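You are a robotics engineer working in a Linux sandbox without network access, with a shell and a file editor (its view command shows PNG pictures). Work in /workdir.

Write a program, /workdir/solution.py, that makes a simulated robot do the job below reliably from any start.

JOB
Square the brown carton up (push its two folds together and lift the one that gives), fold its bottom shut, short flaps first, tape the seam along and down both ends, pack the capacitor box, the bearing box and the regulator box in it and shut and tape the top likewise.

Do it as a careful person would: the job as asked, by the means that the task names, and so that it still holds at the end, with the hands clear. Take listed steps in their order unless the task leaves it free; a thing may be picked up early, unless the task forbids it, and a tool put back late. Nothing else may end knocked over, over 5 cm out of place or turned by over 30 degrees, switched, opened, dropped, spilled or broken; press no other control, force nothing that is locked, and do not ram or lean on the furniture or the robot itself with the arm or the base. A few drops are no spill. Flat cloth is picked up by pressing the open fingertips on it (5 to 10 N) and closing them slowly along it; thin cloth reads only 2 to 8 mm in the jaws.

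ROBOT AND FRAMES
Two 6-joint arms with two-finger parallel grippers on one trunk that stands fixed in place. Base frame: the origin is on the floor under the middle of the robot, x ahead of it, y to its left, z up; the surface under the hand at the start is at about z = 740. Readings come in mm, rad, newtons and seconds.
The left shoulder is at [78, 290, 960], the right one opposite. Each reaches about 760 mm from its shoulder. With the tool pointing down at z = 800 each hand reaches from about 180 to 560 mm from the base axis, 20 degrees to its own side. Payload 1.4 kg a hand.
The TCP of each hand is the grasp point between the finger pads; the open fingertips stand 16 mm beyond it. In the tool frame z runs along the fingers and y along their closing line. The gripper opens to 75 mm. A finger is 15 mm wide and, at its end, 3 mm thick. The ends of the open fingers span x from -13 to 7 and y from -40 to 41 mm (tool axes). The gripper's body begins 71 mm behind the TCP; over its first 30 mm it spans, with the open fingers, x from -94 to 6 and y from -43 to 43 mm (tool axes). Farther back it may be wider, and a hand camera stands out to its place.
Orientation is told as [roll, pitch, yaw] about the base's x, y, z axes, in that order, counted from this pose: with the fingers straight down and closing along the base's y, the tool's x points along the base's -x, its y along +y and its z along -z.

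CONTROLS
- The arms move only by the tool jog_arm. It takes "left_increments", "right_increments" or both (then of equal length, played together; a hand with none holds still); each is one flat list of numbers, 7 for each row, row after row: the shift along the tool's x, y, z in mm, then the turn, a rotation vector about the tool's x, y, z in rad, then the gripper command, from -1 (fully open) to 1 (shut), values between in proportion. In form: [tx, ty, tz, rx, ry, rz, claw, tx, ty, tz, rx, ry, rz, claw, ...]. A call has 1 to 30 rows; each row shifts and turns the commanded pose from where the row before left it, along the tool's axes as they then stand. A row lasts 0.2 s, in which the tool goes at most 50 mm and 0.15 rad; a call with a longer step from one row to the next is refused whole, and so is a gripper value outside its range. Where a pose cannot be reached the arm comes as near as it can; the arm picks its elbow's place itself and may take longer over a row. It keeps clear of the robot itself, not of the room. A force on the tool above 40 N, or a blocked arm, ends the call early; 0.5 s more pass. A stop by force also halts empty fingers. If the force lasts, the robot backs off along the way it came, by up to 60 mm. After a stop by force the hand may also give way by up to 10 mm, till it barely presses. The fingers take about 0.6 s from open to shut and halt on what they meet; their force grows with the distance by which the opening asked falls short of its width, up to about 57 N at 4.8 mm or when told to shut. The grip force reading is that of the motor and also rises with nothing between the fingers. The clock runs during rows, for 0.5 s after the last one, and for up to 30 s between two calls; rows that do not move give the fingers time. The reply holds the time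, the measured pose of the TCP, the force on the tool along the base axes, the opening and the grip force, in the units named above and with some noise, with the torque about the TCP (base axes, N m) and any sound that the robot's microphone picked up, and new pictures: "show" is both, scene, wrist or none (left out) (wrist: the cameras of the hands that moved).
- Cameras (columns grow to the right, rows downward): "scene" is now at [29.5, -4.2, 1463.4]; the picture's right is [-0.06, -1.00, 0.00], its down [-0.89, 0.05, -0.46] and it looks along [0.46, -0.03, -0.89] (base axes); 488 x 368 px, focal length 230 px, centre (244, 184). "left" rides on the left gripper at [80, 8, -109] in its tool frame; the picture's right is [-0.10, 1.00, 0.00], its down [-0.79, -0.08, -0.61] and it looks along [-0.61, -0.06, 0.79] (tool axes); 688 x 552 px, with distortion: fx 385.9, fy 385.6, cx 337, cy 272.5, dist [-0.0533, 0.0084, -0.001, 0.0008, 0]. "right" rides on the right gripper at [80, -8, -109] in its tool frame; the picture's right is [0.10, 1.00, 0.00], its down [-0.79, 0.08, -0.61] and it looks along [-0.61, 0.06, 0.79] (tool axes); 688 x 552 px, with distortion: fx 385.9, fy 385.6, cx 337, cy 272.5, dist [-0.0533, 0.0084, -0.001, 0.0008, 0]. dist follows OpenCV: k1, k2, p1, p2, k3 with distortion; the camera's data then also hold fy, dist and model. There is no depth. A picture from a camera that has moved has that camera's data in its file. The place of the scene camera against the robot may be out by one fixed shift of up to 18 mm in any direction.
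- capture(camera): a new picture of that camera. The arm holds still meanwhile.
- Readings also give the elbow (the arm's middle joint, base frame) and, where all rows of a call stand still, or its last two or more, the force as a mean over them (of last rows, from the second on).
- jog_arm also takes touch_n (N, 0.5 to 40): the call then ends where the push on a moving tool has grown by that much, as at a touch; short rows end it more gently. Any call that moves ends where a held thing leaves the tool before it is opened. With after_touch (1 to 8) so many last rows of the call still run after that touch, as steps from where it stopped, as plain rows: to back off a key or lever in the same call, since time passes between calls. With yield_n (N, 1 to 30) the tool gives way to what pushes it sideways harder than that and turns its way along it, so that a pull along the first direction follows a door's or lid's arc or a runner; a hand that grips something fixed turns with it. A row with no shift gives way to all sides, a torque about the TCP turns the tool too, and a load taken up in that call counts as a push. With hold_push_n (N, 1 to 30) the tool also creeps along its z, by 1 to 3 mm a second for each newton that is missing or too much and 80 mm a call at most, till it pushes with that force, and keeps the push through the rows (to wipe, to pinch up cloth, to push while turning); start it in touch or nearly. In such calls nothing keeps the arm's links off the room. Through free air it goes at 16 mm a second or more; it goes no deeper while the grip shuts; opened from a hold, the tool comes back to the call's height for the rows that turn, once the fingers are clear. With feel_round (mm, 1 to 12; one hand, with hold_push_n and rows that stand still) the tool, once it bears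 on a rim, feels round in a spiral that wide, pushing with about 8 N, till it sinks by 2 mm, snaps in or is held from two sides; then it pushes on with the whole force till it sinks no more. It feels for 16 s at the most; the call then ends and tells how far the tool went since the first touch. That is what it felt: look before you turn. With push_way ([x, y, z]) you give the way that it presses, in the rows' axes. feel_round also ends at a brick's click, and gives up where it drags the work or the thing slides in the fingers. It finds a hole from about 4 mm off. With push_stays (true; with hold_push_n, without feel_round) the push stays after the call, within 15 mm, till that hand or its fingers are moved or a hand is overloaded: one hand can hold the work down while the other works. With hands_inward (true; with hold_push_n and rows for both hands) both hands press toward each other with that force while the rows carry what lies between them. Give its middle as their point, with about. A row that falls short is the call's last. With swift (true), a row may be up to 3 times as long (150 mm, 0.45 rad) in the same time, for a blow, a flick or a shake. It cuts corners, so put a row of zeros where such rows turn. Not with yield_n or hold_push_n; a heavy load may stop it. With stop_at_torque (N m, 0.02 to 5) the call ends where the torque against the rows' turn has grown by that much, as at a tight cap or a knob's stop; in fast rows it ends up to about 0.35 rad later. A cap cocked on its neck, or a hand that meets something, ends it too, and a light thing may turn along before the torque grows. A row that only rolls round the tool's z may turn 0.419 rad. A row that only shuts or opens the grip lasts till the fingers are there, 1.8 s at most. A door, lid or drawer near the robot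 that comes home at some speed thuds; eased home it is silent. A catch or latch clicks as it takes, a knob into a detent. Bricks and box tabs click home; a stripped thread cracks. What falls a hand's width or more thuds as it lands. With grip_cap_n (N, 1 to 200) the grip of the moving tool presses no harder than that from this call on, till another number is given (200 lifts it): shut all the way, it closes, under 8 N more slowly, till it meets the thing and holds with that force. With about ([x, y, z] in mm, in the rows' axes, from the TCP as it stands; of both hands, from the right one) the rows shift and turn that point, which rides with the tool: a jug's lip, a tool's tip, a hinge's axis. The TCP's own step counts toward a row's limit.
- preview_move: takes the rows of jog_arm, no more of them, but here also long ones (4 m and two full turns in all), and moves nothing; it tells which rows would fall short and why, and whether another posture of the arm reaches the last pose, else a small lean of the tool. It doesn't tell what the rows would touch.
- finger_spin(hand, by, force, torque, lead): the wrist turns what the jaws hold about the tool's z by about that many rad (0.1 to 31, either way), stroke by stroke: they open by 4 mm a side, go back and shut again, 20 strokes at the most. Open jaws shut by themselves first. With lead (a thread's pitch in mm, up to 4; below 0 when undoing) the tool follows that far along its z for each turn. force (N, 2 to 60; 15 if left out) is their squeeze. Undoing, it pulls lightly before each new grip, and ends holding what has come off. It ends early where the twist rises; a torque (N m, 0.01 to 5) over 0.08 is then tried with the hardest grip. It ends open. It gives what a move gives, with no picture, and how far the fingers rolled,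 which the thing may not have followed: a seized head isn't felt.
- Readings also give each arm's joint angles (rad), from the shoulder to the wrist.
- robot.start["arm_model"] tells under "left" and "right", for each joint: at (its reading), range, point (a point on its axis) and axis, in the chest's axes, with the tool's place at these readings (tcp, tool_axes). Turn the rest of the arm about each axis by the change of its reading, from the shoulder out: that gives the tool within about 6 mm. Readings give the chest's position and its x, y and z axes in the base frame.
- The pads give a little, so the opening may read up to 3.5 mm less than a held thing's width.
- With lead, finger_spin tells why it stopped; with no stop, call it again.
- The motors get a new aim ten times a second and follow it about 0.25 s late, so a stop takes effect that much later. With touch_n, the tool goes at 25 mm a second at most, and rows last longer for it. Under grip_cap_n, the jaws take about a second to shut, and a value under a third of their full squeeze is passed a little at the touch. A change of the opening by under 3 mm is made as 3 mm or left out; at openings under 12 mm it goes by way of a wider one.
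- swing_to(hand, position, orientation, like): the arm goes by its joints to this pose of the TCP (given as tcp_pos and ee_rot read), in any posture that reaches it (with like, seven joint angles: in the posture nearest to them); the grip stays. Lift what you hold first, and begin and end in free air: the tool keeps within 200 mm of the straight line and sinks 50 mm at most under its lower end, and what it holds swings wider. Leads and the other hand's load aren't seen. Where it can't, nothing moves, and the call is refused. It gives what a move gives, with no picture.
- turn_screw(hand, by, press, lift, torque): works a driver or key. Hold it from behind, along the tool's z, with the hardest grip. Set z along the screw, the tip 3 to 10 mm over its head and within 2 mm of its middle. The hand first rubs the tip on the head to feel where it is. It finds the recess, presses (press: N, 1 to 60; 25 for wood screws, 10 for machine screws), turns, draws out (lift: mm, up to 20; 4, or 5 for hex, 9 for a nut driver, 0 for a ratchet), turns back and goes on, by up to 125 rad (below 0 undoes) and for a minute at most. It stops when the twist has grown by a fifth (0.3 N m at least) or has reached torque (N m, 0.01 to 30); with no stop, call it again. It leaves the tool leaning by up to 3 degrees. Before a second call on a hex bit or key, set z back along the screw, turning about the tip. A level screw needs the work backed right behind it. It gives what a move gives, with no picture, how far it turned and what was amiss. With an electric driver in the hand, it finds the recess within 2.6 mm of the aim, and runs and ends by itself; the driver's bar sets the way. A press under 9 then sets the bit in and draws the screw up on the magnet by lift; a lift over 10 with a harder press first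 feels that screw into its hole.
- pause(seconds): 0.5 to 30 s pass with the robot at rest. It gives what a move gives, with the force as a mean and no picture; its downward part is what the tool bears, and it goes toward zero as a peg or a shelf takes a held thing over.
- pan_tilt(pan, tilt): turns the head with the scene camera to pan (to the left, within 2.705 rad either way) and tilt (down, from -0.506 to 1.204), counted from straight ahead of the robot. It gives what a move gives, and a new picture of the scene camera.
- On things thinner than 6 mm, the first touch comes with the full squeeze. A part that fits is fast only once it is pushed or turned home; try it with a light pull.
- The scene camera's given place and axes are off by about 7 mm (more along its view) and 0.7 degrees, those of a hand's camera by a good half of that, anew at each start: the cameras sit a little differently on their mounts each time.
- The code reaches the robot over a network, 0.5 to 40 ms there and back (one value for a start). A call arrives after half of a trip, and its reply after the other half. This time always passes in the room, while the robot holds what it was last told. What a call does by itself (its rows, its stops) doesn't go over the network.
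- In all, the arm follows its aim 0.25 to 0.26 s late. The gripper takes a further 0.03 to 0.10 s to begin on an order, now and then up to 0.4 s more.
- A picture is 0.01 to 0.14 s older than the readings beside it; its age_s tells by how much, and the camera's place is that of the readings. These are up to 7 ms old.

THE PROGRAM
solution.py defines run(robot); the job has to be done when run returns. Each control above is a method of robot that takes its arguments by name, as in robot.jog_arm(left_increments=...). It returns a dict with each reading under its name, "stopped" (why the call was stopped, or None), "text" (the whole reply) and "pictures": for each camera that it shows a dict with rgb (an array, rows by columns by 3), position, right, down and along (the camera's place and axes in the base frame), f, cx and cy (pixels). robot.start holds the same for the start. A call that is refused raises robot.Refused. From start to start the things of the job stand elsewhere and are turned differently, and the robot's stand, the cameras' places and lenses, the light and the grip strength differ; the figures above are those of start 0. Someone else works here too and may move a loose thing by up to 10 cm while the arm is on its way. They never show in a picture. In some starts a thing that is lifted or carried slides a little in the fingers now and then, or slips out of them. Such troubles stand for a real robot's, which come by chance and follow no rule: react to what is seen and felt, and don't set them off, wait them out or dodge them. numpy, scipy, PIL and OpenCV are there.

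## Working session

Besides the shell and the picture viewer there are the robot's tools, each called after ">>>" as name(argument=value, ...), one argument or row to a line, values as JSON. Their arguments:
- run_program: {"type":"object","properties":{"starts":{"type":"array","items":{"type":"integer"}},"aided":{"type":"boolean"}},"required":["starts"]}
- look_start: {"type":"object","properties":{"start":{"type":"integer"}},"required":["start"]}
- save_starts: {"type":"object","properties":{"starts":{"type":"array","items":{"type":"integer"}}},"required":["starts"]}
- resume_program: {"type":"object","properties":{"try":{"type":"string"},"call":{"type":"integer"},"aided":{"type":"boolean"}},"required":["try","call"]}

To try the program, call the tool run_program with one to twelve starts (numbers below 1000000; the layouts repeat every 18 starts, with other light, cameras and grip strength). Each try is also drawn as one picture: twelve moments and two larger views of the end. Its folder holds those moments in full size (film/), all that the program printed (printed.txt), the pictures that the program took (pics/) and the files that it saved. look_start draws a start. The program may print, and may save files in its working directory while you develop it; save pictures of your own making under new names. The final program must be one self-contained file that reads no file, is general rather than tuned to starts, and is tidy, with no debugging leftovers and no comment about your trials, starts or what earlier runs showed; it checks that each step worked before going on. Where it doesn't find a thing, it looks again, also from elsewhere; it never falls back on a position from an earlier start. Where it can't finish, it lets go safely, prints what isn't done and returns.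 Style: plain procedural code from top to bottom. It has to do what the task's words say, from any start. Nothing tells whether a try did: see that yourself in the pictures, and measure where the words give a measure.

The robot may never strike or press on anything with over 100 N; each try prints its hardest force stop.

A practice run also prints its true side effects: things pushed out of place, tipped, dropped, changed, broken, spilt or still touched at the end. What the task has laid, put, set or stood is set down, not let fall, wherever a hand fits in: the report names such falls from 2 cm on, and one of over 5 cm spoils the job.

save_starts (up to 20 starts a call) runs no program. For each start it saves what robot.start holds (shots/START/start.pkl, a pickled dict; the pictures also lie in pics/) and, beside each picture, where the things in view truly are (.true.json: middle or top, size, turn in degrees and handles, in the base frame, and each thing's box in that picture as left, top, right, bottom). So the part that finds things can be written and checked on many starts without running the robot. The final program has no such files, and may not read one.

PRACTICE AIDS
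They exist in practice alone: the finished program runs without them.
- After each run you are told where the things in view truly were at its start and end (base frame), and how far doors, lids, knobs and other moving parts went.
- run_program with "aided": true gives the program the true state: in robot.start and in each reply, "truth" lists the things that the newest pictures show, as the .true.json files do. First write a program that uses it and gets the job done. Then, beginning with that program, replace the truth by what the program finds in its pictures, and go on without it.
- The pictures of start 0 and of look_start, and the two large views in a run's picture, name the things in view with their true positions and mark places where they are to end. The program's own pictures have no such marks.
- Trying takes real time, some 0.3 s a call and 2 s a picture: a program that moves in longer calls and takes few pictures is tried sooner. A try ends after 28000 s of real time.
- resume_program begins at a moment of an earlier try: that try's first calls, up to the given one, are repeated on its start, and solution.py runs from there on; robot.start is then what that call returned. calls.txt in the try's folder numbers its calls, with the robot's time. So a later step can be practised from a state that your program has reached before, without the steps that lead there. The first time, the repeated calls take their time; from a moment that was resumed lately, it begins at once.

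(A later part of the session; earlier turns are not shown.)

```bash
cd /workdir/src; sed -n 420,830p c_job.py
```

```text
    place, G = state["gun"]
    handle, axis, path = place + G @ GUN_HANDLE, unit(G @ X * (1, 1, 0)), []
    for angle in rad(np.linspace(0, 72, 7)):
        origin, rolled = resting_gun(turn(angle * axis) @ G, (0, 0, 0))
        R = turn(angle * axis) @ axes(-Z, -axis)
        path.append((vec(*handle[:2], (origin + rolled @ GUN_HANDLE)[2]) + 10 * R[:, 2], R))
    lead_gun(path)


def tip_gun():
    """Nudges the gun off its edge with a fingertip on its roll: right side up, where there is room for that."""
    place, G = state["gun"]
    hub = place + G @ GUN_HUB

    def room(way):
        return min(inside_table(hub + 90 * way), np.linalg.norm(hub + 90 * way - state["carton"]["at"]) - 150, 20)

    way, R = max((-G[:, 2], G[:, 2]), key=room), axes(-Z, (60, -300, 0) - hub)
    over, beside, through, clear = (leaned_into_reach("right", (hub + reach * way + height * Z, R))
                                    for reach, height in ((-70, 150), (-60, 38), (30, 45), (0, 150)))
    move({"right": route("right", over) + [beside]}, opening=0)
    move({"right": [through, clear]}, step=15)
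    step_aside("right")


def bring_gun(site):
    """Gets the gun to lie right side up at a site."""
    for _ in range(9):
        locate_gun()
        facing = round(state["gun"][1][2, 2])
        goal = site if facing > 0 else GUN_ROLLING_SITE
        if not facing:
            tip_gun()
        elif not gun_near(*goal):
            shift_gun(*goal)
        elif facing < 0:
            roll_gun_over()
        else:
            return
    raise RuntimeError("the tape gun does not come to its place")


def carrying_gun(pose, force=0 * Z):
    """The aim that holds the gun at the hand's pose and presses its roller with a force."""
    G = pose[1] @ state["gun in hand"][1].T
    origin = pose[0] - G @ state["gun in hand"][0]
    moment = np.cross(G @ (ROLLER - GUN_BALANCE), force) / 1000
    return loaded("right", pose, GUN_WEIGHT * Z + force, origin + G @ GUN_BALANCE, moment)


def gun_aim(roller, along, lean, force=0 * Z):
    """The aim for the gun upright on its roller, with its handle leaning against the carton's direction."""
    down = blend(-Z, along, lean)
    G = axes(np.cross(down, blend(along, Z, lean)), down)
    tip, R = state["gun in hand"]
    return carrying_gun((roller + G @ (tip - ROLLER), G @ R), force)


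def gun_waiting(height=45):
    return gun_aim(vec(450, -485, TABLE + height), turn(rad(-70) * Z) @ X, 0)


def gun_spheres(pose):
    spheres = np.array([(33 + 30 * np.cos(angle), 7.5 + 30 * np.sin(angle), 0, 30) for angle in np.arange(8) * np.pi / 4]
                       + [(x, y, z, 13) for x, y in ((141, -50), (125, -24)) for z in (-17, 17)])
    return np.c_[pose[0] + (spheres[:, :3] - GUN_GRASP[0]) @ GUN_GRASP[1] @ pose[1].T, spheres[:, 3]]


def gun_rising(pose):
    """Aims that turn the gun from lying to upright, no higher than it takes to clear table and carton."""
    carton, aims = state["carton"], []
    bulk = LENGTH + 10, WIDTH + 10, rim_height() - TABLE + FLAP * np.cos(rad(min(carton["flaps"].values())))
    start, end = (solve_arm("right", aim)[0] for aim in (carrying_gun(shifted(pose, 50 * Z)), gun_waiting()))
    for q in np.linspace(start, end, 11)[1:-1]:
        aim = arm_chain("right", q)[-1]
        for lift in range(0, 260, 10):
            spheres = gun_spheres(shifted(aim, (lift - 40) * Z))
            if (spheres[:, 2] - spheres[:, 3]).min() > TABLE + 25 and clearance(spheres, carton["at"], carton["yaw"], bulk) > 30:
                break
        aims.append(shifted(aim, lift * Z))
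    return [carrying_gun(shifted(pose, 50 * Z))] + aims + [gun_waiting()]


def take_gun():
    if "right" in state["holding"]:
        return
    bring_gun(GUN_REST)
    pose = gun_grasp(state["gun"][0], heading(state["gun"][1]))
    move({"right": route("right", shifted(pose, 100 * Z)) + [shifted(pose, 70 * Z)]}, opening=60)
    pose = shifted(pose, 0.7 * gun_offset())
    move({"right": [shifted(pose, 55 * Z), pose]}, step=20)
    settle("right", pose)
    take_hold("right", "tape gun's handle", 23)
    state["gun in hand"] = GUN_GRASP
    note("gun held")
    move({"right": [carrying_gun(shifted(pose, 10 * Z))] + gun_rising(pose)}, step=30)


def rest_gun():
    if "right" in state["holding"]:
        pose = gun_grasp(*GUN_REST)
        state["gun in hand"] = GUN_GRASP
        move({"right": gun_rising(pose)[::-1]}, step=30)
        move({"right": [carrying_gun(shifted(pose, 20 * Z)), pose]}, step=12)
        grip("right", 60)
        del state["gun in hand"]
        move({"right": [shifted(pose, 100 * Z)]})
        step_aside("right")
    bring_gun(GUN_REST)


def return_gun():
    bring_gun(state["gun home"])


# ---------------------------------------------------------------- taping

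def seam_top():
    return state["carton"]["at"] + (rim_height() + BOARD / 2 - TABLE) * Z


def roller_at():
    """Where the readings put the roller: along the seam, across it and above it."""
    (tip, R), (grasp, Q) = pose_of("right"), state["gun in hand"]
    return turn(-state["carton"]["yaw"] * Z) @ (tip + R @ Q.T @ (ROLLER - grasp) - seam_top())


def roll(*stations):
    """Runs the roller through stations: place along the seam, height over it, lean, and the push both ways.

    It is steered back onto the last station in those directions in which it does not bear on the carton.
    """
    along, (place, height, _, push, press) = carton_axes()[0], stations[-1]
    goal, free = vec(place, 0, height), vec(not push and not press, 1, not press)
    frame, heard = turn(state["carton"]["yaw"] * Z), ""
    for way in (stations, stations[-1:], stations[-1:]):
        heard += move({"right": [gun_aim(seam_top() + frame @ (state["steering"] + (place, 0, height)), along, lean,
                                         push * along - press * Z) for place, height, lean, push, press in way]}, step=10)
        error = free * (goal - roller_at())
        state["steering"] = np.clip(state["steering"] + 0.7 * error, -35, 35)
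        note("roll", np.round(stations[-1]), state["steering"].round(), heard)
        if abs(error).max() < 5:
            break
    return heard


def press_flaps():
    """Comes down astride both long flaps with the open left hand and holds them shut."""
    carton, (along, across) = state["carton"], carton_axes()
    spot, R = seam_top() - 40 * along, axes(along - Z, -along)
    move({"left": route("left", (spot - 90 * along + 100 * Z, R)) + [(spot + 70 * Z, R)]}, opening=75)
    confirm_carton()
    spot += carton_offset("left") @ across * across
    for height, force, opening in ((66, 0, 75), (46, 0, 75), (38, 2, 60), (24, 5, 50), (0, 13, 50)):
        move({"left": [loaded("left", (spot + height * Z, R), force * (0.15 * along - Z))]}, step=12, opening=opening)
    note("pressed", turn(-carton["yaw"] * Z) @ (pose_of("left")[0] - spot))
    require(abs(pose_of("left")[0][2] - spot[2]) < 20, "the long flaps did not shut")


def sight_gun():
    """Measures in one picture where the carton is and how the gun sits in the fingers."""
    view, (tip, R) = look("scene"), pose_of("right")
    G = R @ state["gun in hand"][1].T
    shift, twist, share = displacement(view, gun_shape(view, tip - G @ GUN_GRASP[0], G), tip)
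    require(share > 0.25, "the tape gun is not seen in the hand")
    G = twist @ G
    state["gun in hand"] = GUN_GRASP[0] - G.T @ shift, G.T @ R
    state["carton"].update(carton_in(view, flaps=SHUT) or {})
    note("sighted", share)


def feel_far_wall():
    """Corrects the carton's place by the roller that bears on its far end wall. Returns by how much."""
    error = roller_at()[0] - 121
    require(abs(error) < 30, "the far end wall was missed")
    state["carton"]["at"] = state["carton"]["at"] + error * carton_axes()[0]
    return error


def start_tape():
    """Sticks the tape low on the far end wall and rolls it up and onto the seam."""
    (along, _), top = carton_axes(), seam_top()
    move({"right": [gun_waiting(top[2] - TABLE), gun_aim(top + 160 * along + 5 * Z, along, -8)]})
    sight_gun()
    state["steering"] = np.zeros(3)
    roll((155, -55, -10, 0, 0))
    heard = roll((135, -55, -10, 0, 0), (120, -55, -10, -3.5, 0))

    # The picture leaves open how far along the line of sight the roller is; the wall tells.
    level = 12 - 0.7 * feel_far_wall()
    heard += roll((121, level - 65, -10, -4, 0), (121, level - 35, -10, -4, 0))
    feel_far_wall()
    heard += roll((121, level - 17, -5, -3.5, 0), (123, level - 5, -3, -3, 0), (118, level + 8, -2, -1, 0),
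                  (104, level + 12, -2, -0.5, 0))
    require("rip" in heard, "the tape did not take")
    if roller_at()[0] > 108:
        heard += roll((102, level + 12, -2, 0, 0))
    heard += roll((102, level, -2, 0, 5), (70, level, -1, -1, 6))
    require(roller_at()[0] < 95, "the roller caught on the carton's edge")
    heard += roll((50, level, 0, -1, 7), (35, level, 0, -1, 10))
    state["carton"]["flaps"].update(SHUT)
    return heard


def hold_far_edge():
    (along, across), top = carton_axes(), seam_top()
    hold = top - 65 * along + 55 * across, axes(blend(blend(along, -across, 47), -Z, 25), -Z) @ turn(rad(-70) * Z)
    now = pose_of("left")
    move({"left": [now, shifted(now, 30 * Z - 20 * along)]})
    move({"left": route("left", shifted(hold, 25 * Z))}, opening=0)
    move({"left": [hold, loaded("left", hold, -13 * Z - 2 * along)]}, step=15)


def finish_tape():
    """Rolls on along the seam, leans the blade clear, feels for the near edge and rolls down the wall."""
    level, heard = roller_at()[2] + 3, ""
    for place, lean, pull in ((0, 4, -1), (-30, 9, -1), (-52, 14, -0.5), (-58, 28, 0), (-63, 41, 0), (-68, 54, 0)):
        heard += roll((place, level, lean, pull, 5))
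    level = roller_at()[2]
    for place in np.arange(-78, -165, -8):
        heard += roll((place, level, 54, 0, 4))
        if roller_at()[2] < level - 8:
            break
    wall = roller_at()[0] + 3
    require(-160 < wall < -95, "the near end wall was missed")
    heard += roll((wall - 2, level - 16, 57, 0, 0), (wall - 2, level - 29, 60, 0, 0))
    for depth, push in ((29, 3), (35, 5), (48, 5), (62, 5)):
        heard += roll((roller_at()[0] + 2, level - depth, 60, push, 0))
    return heard


def cut_tape():
    """Tips the blade against the wall."""
    wall, _, height = roller_at()
    cut = any("snap" in roll((wall, height - (60 - lean) / 3, lean, 4, 0)) for lean in (44, 36, 28, 20, 12))
    roll((wall - 35, -45, 25, 0, 0), (wall - 35, 50, 25, 0, 0))
    return cut


def tape_shows():
    """Whether the head camera sees tape all along the seam and down the near end."""
    view, (along, across), top = look("scene"), carton_axes(), seam_top()
    line = vec(*[top + place * along for place in range(-100, 101, 20)],
               *[top - (LENGTH / 2 + BOARD) * along - depth * Z for depth in (15, 30)])
    tape, card = (sample(view, view["hsv"][..., 1], line - offset * across) for offset in (0, 50))
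    note("tape", (100 * (tape - card)).round())
    return (tape - card).min() > 0.06


def withdraw_gun():
    (along, _), top = carton_axes(), seam_top()
    if roller_at()[1] > -100:
        move({"right": [gun_aim(top + max(roller_at()[0], 0) * along + 60 * Z, along, 10), gun_waiting(top[2] + 60 - TABLE)]})
    move({"right": [gun_waiting()]})


def tape_seam():
    """Holds the long flaps shut and runs the tape up the far end, along the seam and down the near end."""
    look_at_carton()
    if not carton_near(TAPE_SITE, 25):
        step_aside("left")
        rest_gun()
        slide_carton(TAPE_SITE)
    take_gun()
    press_flaps()
    heard = start_tape()
    hold_far_edge()
    heard += finish_tape()
    cut = cut_tape()
    withdraw_gun()
    now = pose_of("left")
    move({"left": [now, shifted(now, 50 * Z - 30 * carton_axes()[0])]})
    step_aside("left")
    look_at_carton()
    require(tape_shows() and cut and "snap" not in heard, "the tape does not run from end to end")


# ---------------------------------------------------------------- turning over and packing

def lay_on_side():
    """Lifts the carton between two fingertips off its middle, so that it swings its opening toward the robot."""
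    carton = state["carton"]

    # Standing on its open flaps, the carton has the outline that it will have upright.
    carton.update(floor=True, flaps=dict.fromkeys(SHUT, 0.0))
    look_at_carton("upright", "lying")
    if carton["stance"] != "lying":
        lead_carton([(carton["at"] + reach * carton_axes()[1] + height * Z, carton["yaw"])
                     for reach, height in ((-35, 111), (-35, 180), (-5, 180), (5, 120))], 10)
        note("turned")
        look_at_carton("upright", "lying")
    require(carton["stance"] == "lying", "the carton did not turn over")


def in_carton(aside, height):
    """The left hand upright in the open carton, with its fingers closing across it."""
    along, across = carton_axes()
    tip = state["carton"]["at"] + 5 * along + aside * across + (2 * BOARD + height) * Z
    return leaned_into_reach("left", (tip, axes(-Z, -along)))


def lower_box(aside, level):
    """Lowers the box in the hand, and tells whether it got down to the carton's floor."""
    move({"left": [in_carton(aside, level + 45)]}, step=20)
    settle("left", in_carton(aside, level + 45))
    move({"left": [shifted(state["aim"]["left"], -47 * Z)]}, step=9)
    note("down", pose_of("left")[0] - in_carton(aside, level)[0])
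    return pose_of("left")[0][2] < in_carton(aside, level + 16)[0][2]


def pack_box(name, side):
    """Sets a box down on the carton's floor: toward the far (side 1) or the near (-1) wall, or between the others."""
    locate_boxes()
    look_at_carton()
    take_box(name)
    level = state["box in hand"][2][2]
    over = in_carton(0, level + 200)
    move({"left": route("left", above("left", shifted(over, -175 * carton_axes()[0]), 5), over)})
    confirm_carton()
    move({"left": [in_carton(0, level + 165)]})
    state["carton"]["at"] = state["carton"]["at"] + carton_offset("left") * (1, 1, 0)
    move({"left": [in_carton(0, level + 130), in_carton(8 * side, level + 90)]}, step=20)
    require(any(lower_box(aside, level) for aside in ([15 * side, 22 * side] if side else [3, 10, -4, 16, -10])),
            f"the {name} finds no room in the carton")
    release_box(9)
    move({"left": [in_carton(15 * side, level + 35), in_carton(-16 * side, 60)]}, step=20)
    if side:
        grip("left", 0)
        move({"left": [in_carton(-16 * side, 12)]}, step=12)
        for opening, place in ((20, -8), (38, 0), (52, 3)):
            move({"left": [in_carton(place * side, 12)]}, step=4, opening=opening)
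        note("spread")
        grip("left", 40)
    move({"left": [in_carton(0, 70), in_carton(0, 130), over]}, step=25)
    look("left")
    step_aside("left")
    state["packed"].append(name)


# ---------------------------------------------------------------- the job

def shutting(side):
    return [(f"fold the short flaps of the {side}", fold_short_flaps),
            (f"take the tape gun for the {side}", take_gun),
            (f"fold the far long flap of the {side}", crease_long_flap, "far"),
            (f"fold the near long flap of the {side}", crease_long_flap, "near"),
            (f"tape the {side}", tape_seam),
            (f"lay the tape gun down after the {side}", rest_gun),
            (f"slide the carton back after the {side}", slide_carton, TURNING_SITE)]


STEPS = [("find the things", survey),
         ("clear the work place", clear_work_place),
         ("square the carton up", square_up),
         ("stand the carton bottom up", stand_up, "inverted", WORK_PLACE - 110 * Y, -np.pi / 2),
         *shutting("bottom"),
         ("lay the carton on its side", lay_on_side),
         ("stand the carton upright", stand_up, "upright", WORK_PLACE, PACK_YAW),
         ("pack the capacitor box", pack_box, "capacitor box", 1),
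         ("pack the bearing box", pack_box, "bearing box", -1),
         ("pack the regulator box", pack_box, "regulator box", 0),
         *shutting("top"),
         ("put the tape gun back", return_gun)]


def let_go():
    """Takes the load off the arms and draws them clear. A box is set down; the tape gun stays in the hand."""
    for hand, thing in (("right", "gun in hand"), ("left", "box in hand")):
        pose = pose_of(hand)
        if gap_of(hand) < 1 or thing not in state:
            state.pop(thing, None)
            state["holding"].discard(hand)
            move({hand: [pose]})
            grip(hand, min(75, gap_of(hand) + 12), grip_cap_n=200)
            move({hand: [above(hand, shifted(pose, -30 * pose[1][:, 2]), 50)]})
        elif hand == "right":
            move({hand: [carrying_gun(pose), carrying_gun(shifted(pose, 50 * Z))]})
            withdraw_gun()
            continue
        else:
            move({hand: [above(hand, pose, TABLE + 230 - pose[0][2])]})
            step_aside(hand)
            stock_box()
        step_aside(hand)


def attempt(step, *arguments):
    for left in reversed(range(3)):
        try:
            return step(*arguments)
        except RuntimeError as trouble:
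            note("!!", trouble)
            if not left:
                raise
            let_go()


def begin(robot):
    state.clear()
    state.update(robot=robot, reading={name: value for name, value in robot.start.items() if name != "pictures"})
    state.update(aim={hand: pose_of(hand) for hand in SIDE}, opening={hand: 75.0 for hand in SIDE}, holding=set())
    state.update(head=None, mounts={}, white={}, packed=[], handled=set())
    state["bare table"] = vec(*itertools.product(range(280, 570, 10), range(-620, 330, 10), [TABLE]))
    state["carton"] = dict(stance="lying", yaw=-np.pi / 2, skew=rad(2), floor=False, flaps=dict.fromkeys(SHUT, 0.0))
```

```bash
cd /workdir/src; cat devwrap.py; cat dry.py; cat /tmp/drop.py; cat vt.py util.py
```

```text
import sys, pickle, time, os, traceback
np.set_printoptions(precision=1, suppress=True, linewidth=200)
DEV = {"n": 0, "truth": {}, "all": {}, "dry": False, "theta": np.pi / 2}
LOG = open("log.txt", "a", buffering=1) if "/runs/" in os.getcwd() else None


def log(*a):
    print(*a, file=LOG)


def take_truth(r):
    if "truth" in r:
        DEV["truth"] = {t["name"].replace("brown carton ", ""): t for t in r["truth"]}
        DEV["all"].update(DEV["truth"])


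_ask = ask
def ask(control, **kw):
    r = _ask(control, **kw)
    DEV["n"] += 1
    take_truth(r)
    std = ('tcp_pos', 'ee_rot', '_ft_', 'finger_', 'joint angles', 'elbow', 'chest', 'head', 'time', 'joints allow', 'pictures', 'stops so far', 'mean force')
    extra = [l for l in r["text"].split("\n") if not any(s in l.split(':')[0] for s in std) and l != 'heard: rip']
    if extra and control == "jog_arm":
        log("  ##", DEV["n"], extra)
    if not DEV["dry"]:
        for c, p in (r.get("pictures") or {}).items():
            cv2.imwrite(f"c{DEV['n']:04d}_{c}.png", p["rgb"][:, :, ::-1])
        dump(control, {c: {k: v for k, v in p.items() if k != 'rgb'} for c, p in (r.get("pictures") or {}).items()})
    return r


def dump(kind, extra):
    keep = {k: v for k, v in state.items() if k != "robot" and (kind == "step" or k not in ("empty", "view"))}
    with open("states.pkl", "ab") as f:
        pickle.dump((DEV["n"], kind, keep, DEV, extra), f)


def true_walls(theta):
    d = vec(np.cos(theta), 0, np.sin(theta)); n = vec(np.sin(theta), 0, -np.cos(theta))
    return {"front": (-75 * d, X, -Z, 110, 50.3), "back": (75 * d, X, Z, 110, 50.3), "left": (-110 * X, d, -n, 75, 46.8), "right": (110 * X, d, n, 75, 46.8)}


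def true_carton(T=None):
    T = T or DEV["truth"]
    for k in ("left wall", "right wall", "back wall"):
        if k in T:
            DEV["theta"] = rad(T[k]["now"] if k != "back wall" else 180 - T[k]["now"])
    th = DEV["theta"]
    A, B = [], []
    for k, (m, a, n, hl, hh) in true_walls(th).items():
        t = T.get("brown carton" if k == "front" else k + " wall")
        if t:
            A.append(m + 1.75 * n); B.append(t["centre"])
            if "axis" in t:
                A.append(m + 1.75 * n - 100 * Y); B.append(vec(*t["centre"]) + 100 * vec(*t["axis"]))
        for e, s in (("top", 1), ("bottom", -1)):
            t = T.get(f"{k} {e} flap")
            if t:
                p = m + 1.75 * n + s * hh * Y
                A.append(p); B.append(t["pivot"])
                A.append(p + 100 * np.cross(s * Y, -n)); B.append(vec(*t["pivot"]) + 100 * vec(*t["axis"]))
                A.append(p + 38.4 * (s * Y * np.cos(rad(t["now"])) - n * np.sin(rad(t["now"])))); B.append(t["centre"])
    if len(A) < 3:
        return None
    A, B = np.array(A), np.array(B, float)
    R = Rotation.align_vectors(B - B.mean(0), A - A.mean(0))[0].as_matrix()
    return B.mean(0) - R @ A.mean(0), R, th


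def true_state(T=None):
    cc = true_carton(T)
    if cc is None:
        return {}
    c, C, th = cc
    if C[2, 2] > .7:
        c = c + C @ true_walls(th)["front"][0]
    elif C[2, 2] < -.7:
        c = c + C @ true_walls(th)["back"][0]; th = np.pi - th
    elif C[2, 1] > .7:
        th = np.pi - th
    return dict(at=vec(*c[:2], TABLE), yaw=np.arctan2(C[1, 0], C[0, 0]), skew=th)


def true_gun():
    t = DEV["truth"].get("red tape gun")
    if not t or DEV["dry"]:
        return None
    p, R = pose_of("right"); G = R @ GUN_GRASP[1].T
    a, b = unit(G @ vec(93.5, 17, 0)), unit(vec(*t["centre"]) - t["handles"][0])
    return vec(*t["centre"]), turn(np.cross(a, b)) @ G


def wrap(name, after):
    f = globals()[name]
    def g(*a, **k):
        r = f(*a, **k)
        if not DEV["dry"] and DEV["truth"]:
            try: after(r, *a, **k)
            except Exception as e: log("  (log failed)", name, repr(e))
        return r
    globals()[name] = g


def _carton(r, view, *st, **k):
    T = true_state()
    if not r or not T: return log("  v carton", DEV["n"], r and "no truth")
    e = np.r_[(r["at"] - T["at"])[:2], np.degrees([r["yaw"] - T["yaw"], r["skew"] - T["skew"]])]
    if np.hypot(*e[:2]) > 12 or abs(e[2]) > 3.5 or abs(e[3]) > 8: log("  v carton", DEV["n"], r["stance"], e.round())


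def _box(r, view, name, floor=0):
    t = DEV["truth"].get(name)
    if not r: return log("  v", name, DEV["n"], "unseen")
    if t:
        e = np.r_[(r[0] - t["centre"])[:2], np.degrees(wrapped(r[1] - rad(t["yaw"]), np.pi))]
        DEV["was"] = vec(*t["centre"])
        if np.hypot(*e[:2]) > 14 or abs(e[2]) > 9 or tuple(r[2]) != BOXES[name]: log("  v", name, DEV["n"], "f%.0f" % view["f"], e.round(), r[2])


def _gun(r, view):
    t = DEV["truth"].get("red tape gun")
    if not r: return log("  v gun", DEV["n"], "unseen")
    if t:
        e = np.r_[r[0] - t["centre"], np.degrees(wrapped(heading(r[1]) - rad(t["yaw"])))]
        if np.linalg.norm(e[:3]) > 18 or abs(e[3]) > 7: log("  v gun", DEV["n"], "f%.0f" % view["f"], e.round(), r[1][2].round(1), t["centre"], t["yaw"], t.get("tilt"))


wrap("carton_in", _carton); wrap("box_in", _box); wrap("gun_in", _gun)


def note(*a):
    if not DEV["dry"] and a and str(a[0])[:2] in ("F ", "sp") and a[0] != "spread":
        return
    if DEV["dry"]:
        return
    T = DEV["truth"]; cc = true_carton(); more = []
    if cc:
        c, C, th = cc
        brief = a and a[0] in ("roll", "offset", "tape")
        more = ["| w=%.0f" % np.degrees(th), " ".join(sorted("".join(w[0] for w in k.split()[1::-1]) + f"={t['now']:.0f}" for k, t in T.items() if "flap" in k and abs(t['now']) > 1.5 and not (C[2, 1] > .7 and 'bottom' in k and abs(t['now'] - 90) < 3))),
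                c.round(), "yaw %.0f" % np.degrees(np.arctan2(C[1, 0], C[0, 0]))]
        if abs(C[2]).max() < .9995:
            more += ["tilt", np.degrees(np.arcsin(C[2].clip(-1, 1))).round()]
        for k in BOXES:
            if k in T and np.linalg.norm(T[k]["centre"] - c) < 100 and DEV["step"][:4] in ("pack", "fold", "retu") and a and a[0][0] != "F":
                more += [k[:3], (C.T @ (T[k]["centre"] - c)).round(), "%.0f/%.0f" % (np.degrees(wrapped(rad(T[k]["yaw"]) - np.arctan2(C[1, 0], C[0, 0]), np.pi)), T[k].get("tilt", 0))]
        if brief:
            more = [c[:2].round()]
        if a and a[0] in ("roll", "sighted"):
            B = np.array([C[:, 0], np.cross(Z, C[:, 0]), Z]); top = c + 52 * Z; g = true_gun()
            p, R = pose_of("right"); G = R @ state["gun in hand"][1].T
            more += ["roller", (B @ (p + G @ (ROLLER - state["gun in hand"][0]) - top)).round(), "lean %.0f" % np.degrees(np.arctan2(G[:, 0] @ B[0], -G[2, 0]))]
            if g:
                more += ["true", (B @ (g[0] + g[1] @ ROLLER - top)).round()]
    if a and a[0] == "held" and T:
        more = [(T[a[1]]["centre"] - DEV["was"]).round()]
    if a and a[0] == "gun held" and T:
        g = true_gun(); more = [(g[1].T @ (pose_of("right")[0] - g[0]) - GUN_GRASP[0]).round()]
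    log(" ", DEV["n"], *[round(x, 2) if isinstance(x, float) else x for x in a], *more)


def run(robot):
    begin(robot)
    take_truth(robot.start)
    first = 0
    if RESUME:
        with open(f"/workdir/runs/{RESUME[0]}/states.pkl", "rb") as f:
            while True:
                n, kind, s, d, extra = pickle.load(f)
                if kind == "step" and n == RESUME[1]:
                    state.update(s); DEV.update(d, dry=DEV["dry"])
                    first = [st[0] for st in STEPS].index(extra)
                    break
    t0 = time.time()
    try:
        for i in range(first, min(len(STEPS), first + COUNT) + 1):
            name = STEPS[i][0] if i < len(STEPS) else "end"
            DEV["step"] = name
            if not DEV["dry"]:
                dump("step", name)
            note("==", name, "t=%.0f real=%.0f" % (state["reading"]["time"], time.time() - t0))
            if i < min(len(STEPS), first + COUNT):
                attempt(*STEPS[i][1:])
    except Exception:
        log(" < ".join(f"{f.name}:{f.lineno}" for f in traceback.extract_tb(sys.exc_info()[2])[:0:-1]), repr(sys.exc_info()[1]))
        note("failed")
"""kinematic dry run of solution.py: reach margins, gaps between arms, to the pole, table, leaflet and the carton"""
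import os,pickle,sys,json,numpy as np
os.makedirs('/tmp/dry',exist_ok=True); os.chdir('/tmp/dry')
exec(compile(open('/workdir/solution.py').read(),'/workdir/solution.py','exec'))
DEV['dry']=True
def look(*a): return {'place':vec(30,0,1463)}
def calibrate_head_camera(v): pass
def find_table(v): state['table']=np.float32([[(260,-700)],[(710,-700)],[(710,340)],[(260,340)]])
def carton_in(v,*s,**k): return dict(skew=np.pi/2)
def look_at_carton(*s):
    c=state['carton']
    if 'at' not in c: c.update(true_state(DEV['all']))
    fr=sys._getframe(1); L=fr.f_locals
    if fr.f_code.co_name=='square_up' and 'along' in L: c['skew']=rad(62)
    if fr.f_code.co_name=='stand_up' and 'along' in L: c.update(stance=L['stance'],at=L['goal'],yaw=L['yaw'])
    if fr.f_code.co_name=='slide_carton' and 'at' in L: c.update(L['site'])
    if fr.f_code.co_name=='lay_on_side': c.update(stance='lying' if c['stance']=='upright' else 'upright')
def confirm_carton(): pass
def box_in(v,n,*a): return state['boxes'].get(n)
def locate_boxes():
    if 'boxes' not in state: state['boxes']={n:(vec(*DEV['all'][n]['centre'][:2],TABLE),rad(DEV['all'][n]['yaw']),BOXES[n]) for n in BOXES}
def locate_gun(): state.setdefault('gun',(vec(450,-600,769),turn(rad(8)*Z)))
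def gun_offset(): return 0*Z
_shift=shift_gun
def shift_gun(p,y): _shift(p,y); state['gun']=p,turn(y*Z)
def displacement(*a): return 0*Z,np.eye(3),1
def tape_shows(): return True
K=os.environ.get('START','17'); start=pickle.load(open(f'/workdir/shots/{K}/start.pkl','rb')); start['truth']=json.load(open(f'/workdir/shots/{K}/pics/000_scene.true.json'))['things']
DEV['all']['red tape gun']={'centre':[450,-600,769],'yaw':8}
worst={}; clock={}
def low(k,v,info=''):
    w=worst.setdefault(DEV['step']+'/'+state.get('carton',{}).get('stance','')[:3],{})
    if v<w.get(k,(1e9,))[0]: w[k]=(v,DEV['n']+1,info)
def require(c,m): pass
_gap=gap_of
class Any(float):
    def __sub__(s,o): return 0.
def gap_of(h): return Any(45.)
class R:
    start=start; t=0; Refused=KeyError
    def jog_arm(s,**kw):
        P={h:state['aim'][h] for h in SIDE}; out={}
        rows={h:np.reshape(kw[h+'_increments'],(-1,7)) for h in SIDE if h+'_increments' in kw}
        n=len(next(iter(rows.values()))); s.t+=.2*n+.5; clock[DEV['step']]=clock.get(DEV['step'],0)+.2*n+.5
        for i in range(n):
            A={}
            for h in SIDE:
                if h in rows:
                    r=rows[h][i]; assert np.linalg.norm(r[:3])<=50 and np.linalg.norm(r[3:6])<=.15 and abs(r[6])<=1,r
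                    p,Q=P[h]; Q2=Q@turn(r[3:6]); P[h]=(p-Q@TIP+Q@r[:3]+Q2@TIP,Q2)
                q,m=solve_arm(h,P[h]); low('reach',m*100,h+str(q.round(1))); A[h]=a=arm_spheres(h,q,state['opening'][h])
                low('pole',20+min(clearance(a[10:],vec(0,0,870),0,(316,820,23)),clearance(a[10:],vec(0,0,870),0,(70,70,600))),h)
                b=a[:-72]; low('table',(b[:,2]-b[:,3]-740).min(),h)
                d=(573+(a[:,2]-740)*.364-a[:,0])*.94-a[:,3]; d=np.maximum(np.maximum(d,a[:,2]-a[:,3]-1005),a[:,1]-a[:,3]-120)
                if K=='17': low('leaf',d.min(),h)
                c=state.get('carton',{})
                if h=='right' and 'gun in hand' in state:
                    G=P[h][1]@GUN_GRASP[1].T; o=P[h][0]-G@GUN_GRASP[0]
                    g=np.array([(33+30*np.cos(t),7.5+30*np.sin(t),z,25) for t in np.arange(8)*np.pi/4 for z in(-8,8)]+[(x,y,z,12) for x,y in((141.5,-50.5),(125,-24),(105,-35)) for z in(-18,18)]+[(x,-17,0,16) for x in(-140,-110,-80)])
                    g=np.c_[o+g[:,:3]@G.T,g[:,3]]
                    d=(573+(g[:,2]-740)*.364-g[:,0])*.94-g[:,3]; d=np.maximum(np.maximum(d,g[:,2]-g[:,3]-1005),-400-g[:,1]-g[:,3]); low('leaf',d.min(),'gun')
                    if DEV['step'][:4]!='tape':
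                        low('guncarton',clearance(np.r_[g,a],c['at'],c['yaw'],(227,157,rim_height()-740+77*np.cos(rad(min(c['flaps'].values()))))),h)
                if c.get('stance') in('inverted','upright') and os.environ.get('CARTON'):
                    low('carton',clearance(b,c['at'],c['yaw'],(227,157,rim_height()-740+77*np.cos(rad(min(c['flaps'].values()))))),h)
            a,b=A['left'],A['right']; d=np.linalg.norm(a[:,None,:3]-b[None,:,:3],axis=2)-a[:,None,3]-b[None,:,3]
            low('arms',d.min(),str(tuple(map(int,np.unravel_index(d.argmin(),d.shape)))))
        for h in SIDE:
            out[h+'_tcp_pos']=P[h][0]-P[h][1]@TIP; out[h+'_ee_rot']=Rotation.from_matrix(P[h][1]@DOWN).as_euler('xyz')
        return dict(out,stopped=None,text='time: 0\nheard: rip',time=s.t)
    def capture(s,**kw): return dict(stopped=None,text='',pictures=start['pictures'])
    pan_tilt=pause=capture
r=R(); run(r)
lim=dict(guncarton=35,reach=5,pole=35,table=12,leaf=25,arms=35,carton=10)
for k,w in worst.items():
    bad={a:(round(v[0]),)+v[1:] for a,v in w.items() if v[0]<lim[a]}
    if bad: print(k,bad)
print('dry end',DEV['n'],'calls',round(r.t),'s', {k:round(v) for k,v in clock.items()} if len(sys.argv)>1 else '')
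def gun_truth():
    t=DEV['all']['red tape gun']; return [t['centre'],t['yaw'],t['tilt'],'' if 'red tape gun' in DEV['truth'] else 'old']
for _n in ('tip_gun','shift_gun','roll_gun_over'):
    wrap(_n,lambda r,*a,_n=_n: log('   ',DEV['n'],_n,*gun_truth()))
def drops():
    rng=np.random.default_rng(int(abs(DEV['all']['red tape gun']['centre'][0])))
    state['carton'].update(at=WORK_PLACE)
    for i in range(N_DROPS):
        attempt(bring_gun,GUN_REST)
        global gun_rising
        full=gun_rising; k=rng.integers(3,13)
        gun_rising=lambda pose: full(pose)[:k]
        take_gun(); gun_rising=full
        grip('right',40); ask('pause',seconds=1); grip('right',0); let_go()
        log(DEV['n'],'dropped at',k,*gun_truth())
    attempt(return_gun)
STEPS=[STEPS[0],('drops',drops)]; N_DROPS=8
import os; 
exec(open('/workdir/src/util.py').read()); DEV['quiet']=1
def pics(run,cams=('scene',)):
    W={}
    for k,kind,extra in states(run):
        if kind in('capture','pan_tilt'):
            for c,p in extra.items():
                if c in cams:
                    p=dict(p,rgb=cv2.imread(f'{rundir(run)}/c{k:04d}_{c}.png')[:,:,::-1].copy())
                    if int(str(run).split('.')[0])<73:
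                        state['white']=W; state['mounts']=MOUNTS; state['handled']=set()
                        if 't' not in W:
                            state['bare table']=vec(*itertools.product(range(280, 570, 10), range(-620, 330, 10), [TABLE]))
                            if c=='scene': find_table(view_of(c,p)); W['t']=state['table']
                        state['table']=W.get('t')
                    if 'carton' in state:
                        state['carton'].setdefault('floor',state['carton'].get('taped',False))
                        if state['carton']['stance']=='flat': state['carton']['stance']='lying'
                    yield k,c,p
MOUNTS={}
tiles=[]
def tile(view,shape,text='',size=320,pad=.15,colour=None):
    im=(cv2.cvtColor(view['hsv'],cv2.COLOR_HSV2BGR)*140).clip(0,255).astype(np.uint8)
    if colour: im=cv2.cvtColor((evidence(view,colour)*127+128).astype(np.uint8),cv2.COLOR_GRAY2BGR)
    P=[project(view,c) for _,c in shape]; A=np.vstack(P).clip(0,im.shape[1::-1]); m=(A.min(0)+A.max(0))/2; r=np.ptp(A,axis=0).max()*(.5+pad)+1; s=size/2/r
    im=cv2.warpAffine(im,np.array([[s,0,size/2-s*m[0]],[0,s,size/2-s*m[1]]]),(size,size),flags=cv2.INTER_CUBIC)
    for p in P: cv2.polylines(im,[cv2.convexHull((((p-m)*s+size/2)*16).clip(-1e6,1e6).astype(np.int32))],True,(0,255,0),1,cv2.LINE_AA,4)
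    cv2.putText(im,text,(3,13),0,.45,(255,255,0),1); tiles.append(im)
def sheet(cols=5):
    T=tiles+[tiles[0]*0]*(-len(tiles)%cols); cv2.imwrite('/workdir/pics/s.png',np.vstack([np.hstack(T[i:i+cols]) for i in range(0,len(T),cols)]))
def mount_from_truth(run):
    MOUNTS.clear(); k,c,p=next(pics(run)); v=view_of(c,p); P=[];Q=[]
    for n in BOXES: t=DEV['all'][n]; P.append(vec(*t['centre'][:2],TABLE)); Q.append(project(v,box_in(v,n)[0]))
    t=DEV['all'].get('red tape gun')
    if t and gun_in(v): P.append(vec(*t['centre'])); Q.append(project(v,gun_in(v)[0]))
    sp=vec([9],[.008])
    def mis(u):
        s,t=sp*u.reshape(2,3); return np.r_[(project(dict(v,place=v['place']+v['axes']@s,axes=v['axes']@turn(t)),vec(*P))-Q).ravel(),u]
    MOUNTS['scene']=sp*least_squares(mis,np.zeros(6)).x.reshape(2,3)
import glob,pickle,sys,os
for _f in ('a_base.py',os.environ.get('LOOK','b_look.py'),'c_job.py','devwrap.py'): exec(compile(open('/workdir/src/'+_f).read(),'/workdir/src/'+_f,'exec'))
def rundir(n):
    a=str(n).split("."); return sorted(glob.glob(f"/workdir/runs/{int(a[0]):03d}_start"+(a[1] if len(a)>1 else "*")))[-1]
def states(n):
    with open(rundir(n)+'/states.pkl','rb') as f:
        while True:
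            try: k,kind,s,d,extra=pickle.load(f)
            except EOFError: return
            state.update(s); DEV.update(d); yield k,kind,extra
```

View /workdir/pics/s.png

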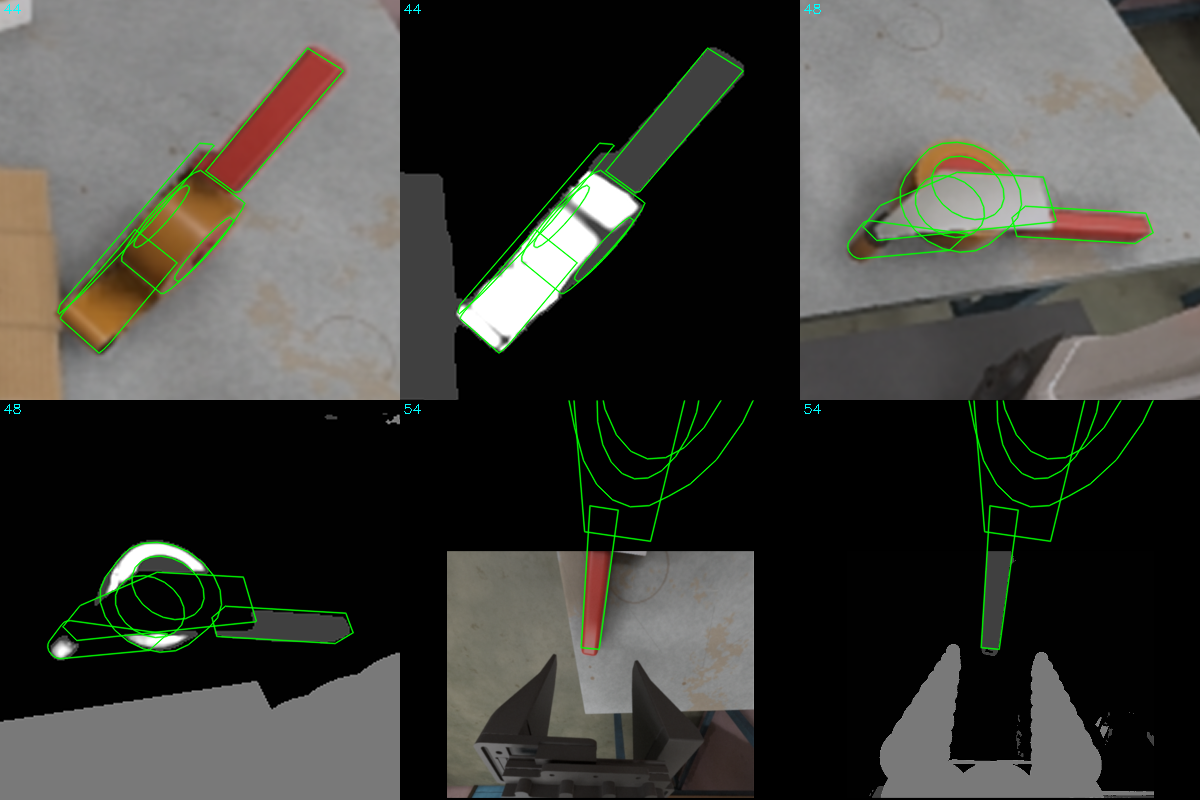

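```bash
cd /workdir/src; ../l 077 | cut -c1-220 | head -70; ls ../runs | tail; nproc; cat fl
```

```text
#### 077_start36
 0 == find the things t=0 real=0 | w=2 [339 -164 746] yaw -85
 13 == drops t=14 real=13 | w=2 [339 -164 747] yaw -85
 22 shift_gun [380.0, -549.0, 769.0] 28.0 0 
 29 gun held [10 10 -0]
41 dropped at 3 [418.0, -580.0, 769.0] 34.0 0 
 50 shift_gun [401.0, -567.0, 769.0] 25.0 0 
 59 shift_gun [393.0, -563.0, 769.0] 26.0 0 
 66 gun held [10 10 -0]
77 dropped at 8 [499.0, -532.0, 896.0] 8.0 104 
 v gun 78 unseen
 v gun 80 f474 [-8 46 -109 -20] [0.4 -0.9 0 ] [187.0, -500.0, 899.0] 115.0 62
 ## 81 ["right hand out of reach, approached as far as the arm can: row 7 (row 7: the arm would meet the robot's body; short by 34.0 mm and 0.0 rad)"]
 81 !! a move was stopped (out of reach) | w=2 [339 -163 747] yaw -84
 v gun 88 unseen
 v gun 90 f474 [89 -180 -10 156] [0 0 -1] [117.0, -457.0, 779.0] 140.0 73
 ## 91 ["right hand out of reach, approached as far as the arm can: row 3 (row 3: the arm would meet the robot's body; short by 40.0 mm and 0.105 rad)", 'heard: thud']
 91 !! a move was stopped (out of reach) | w=2 [339 -163 747] yaw -84
 v gun 98 unseen
 v gun 100 unseen
 v gun 102 unseen
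 v gun 104 unseen
 v gun 106 unseen
 v gun 108 unseen
 v gun 110 unseen
 v gun 112 unseen
 113 !! the tape gun is not to be seen | w=2 [339 -163 747] yaw -84
 113 !! the tape gun is not to be seen | w=2 [339 -163 747] yaw -84
 v gun 121 unseen
 v gun 123 unseen
 v gun 125 unseen
 v gun 127 unseen
 v gun 129 unseen
 v gun 131 unseen
 v gun 133 unseen
 v gun 135 unseen
 136 !! the tape gun is not to be seen | w=2 [339 -163 747] yaw -84
 v gun 144 unseen
 v gun 146 unseen
 v gun 148 unseen
 v gun 150 unseen
 v gun 152 unseen
 v gun 154 unseen
 v gun 156 unseen
 v gun 158 unseen
 159 !! the tape gun is not to be seen | w=2 [339 -163 747] yaw -84
 v gun 167 unseen
 v gun 169 unseen
 v gun 171 unseen
 v gun 173 unseen
 v gun 175 unseen
 v gun 177 unseen
 v gun 179 unseen
 v gun 181 unseen
 182 !! the tape gun is not to be seen | w=2 [339 -163 747] yaw -84
 182 !! the tape gun is not to be seen | w=2 [339 -163 747] yaw -84
 v gun 190 unseen
 v gun 192 unseen
 v gun 194 unseen
 v gun 196 unseen
 v gun 198 unseen
 v gun 200 unseen
 v gun 202 unseen
 v gun 204 unseen
 205 !! the tape gun is not to be seen | w=2 [339 -163 747] yaw -84
 v gun 213 unseen
 v gun 215 unseen
 v gun 217 unseen
 v gun 219 unseen
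 v gun 221 unseen
074_start37
074_start38
074_start39
074_start40
074_start41
075_start38
075_start40
076_start40
077_start36
077_start41
2
#!/usr/bin/env python3
exec(open('/workdir/src/util.py').read())
a,b=map(int,sys.argv[2].split('-')); h=sys.argv[3]; o='left' if h=='right' else 'right'
for k,kind,extra in states(sys.argv[1]):
    if a<=k<=b and kind=='jog_arm':
        t=true_state(); B=turn(-t['yaw']*Z); p=B@(pose_of(h)[0]-t['at'])-(0,0,rim_height()-TABLE-BOARD); p[0]=LENGTH/2+SIDE[h]*p[0]
        q=B@(pose_of(o)[0]-t['at'])
        fl=" ".join("".join(w[0] for w in n.split()[1::-1]) + f"={x['now']:.0f}" for n,x in DEV['truth'].items() if 'flap' in n and abs(x['now'])>2)
        print(k,'in/across/up',p.round(),'r %.0f a %.0f'%(np.hypot(p[0],p[2]),np.degrees(np.arctan2(p[0],p[2]))),'F',np.round(state['reading'][h+'_ft_force']),'hold',q[:2].round(),'w %.0f yaw %.0f'%tuple(np.degrees([t['skew'],t['yaw']])),fl)
```

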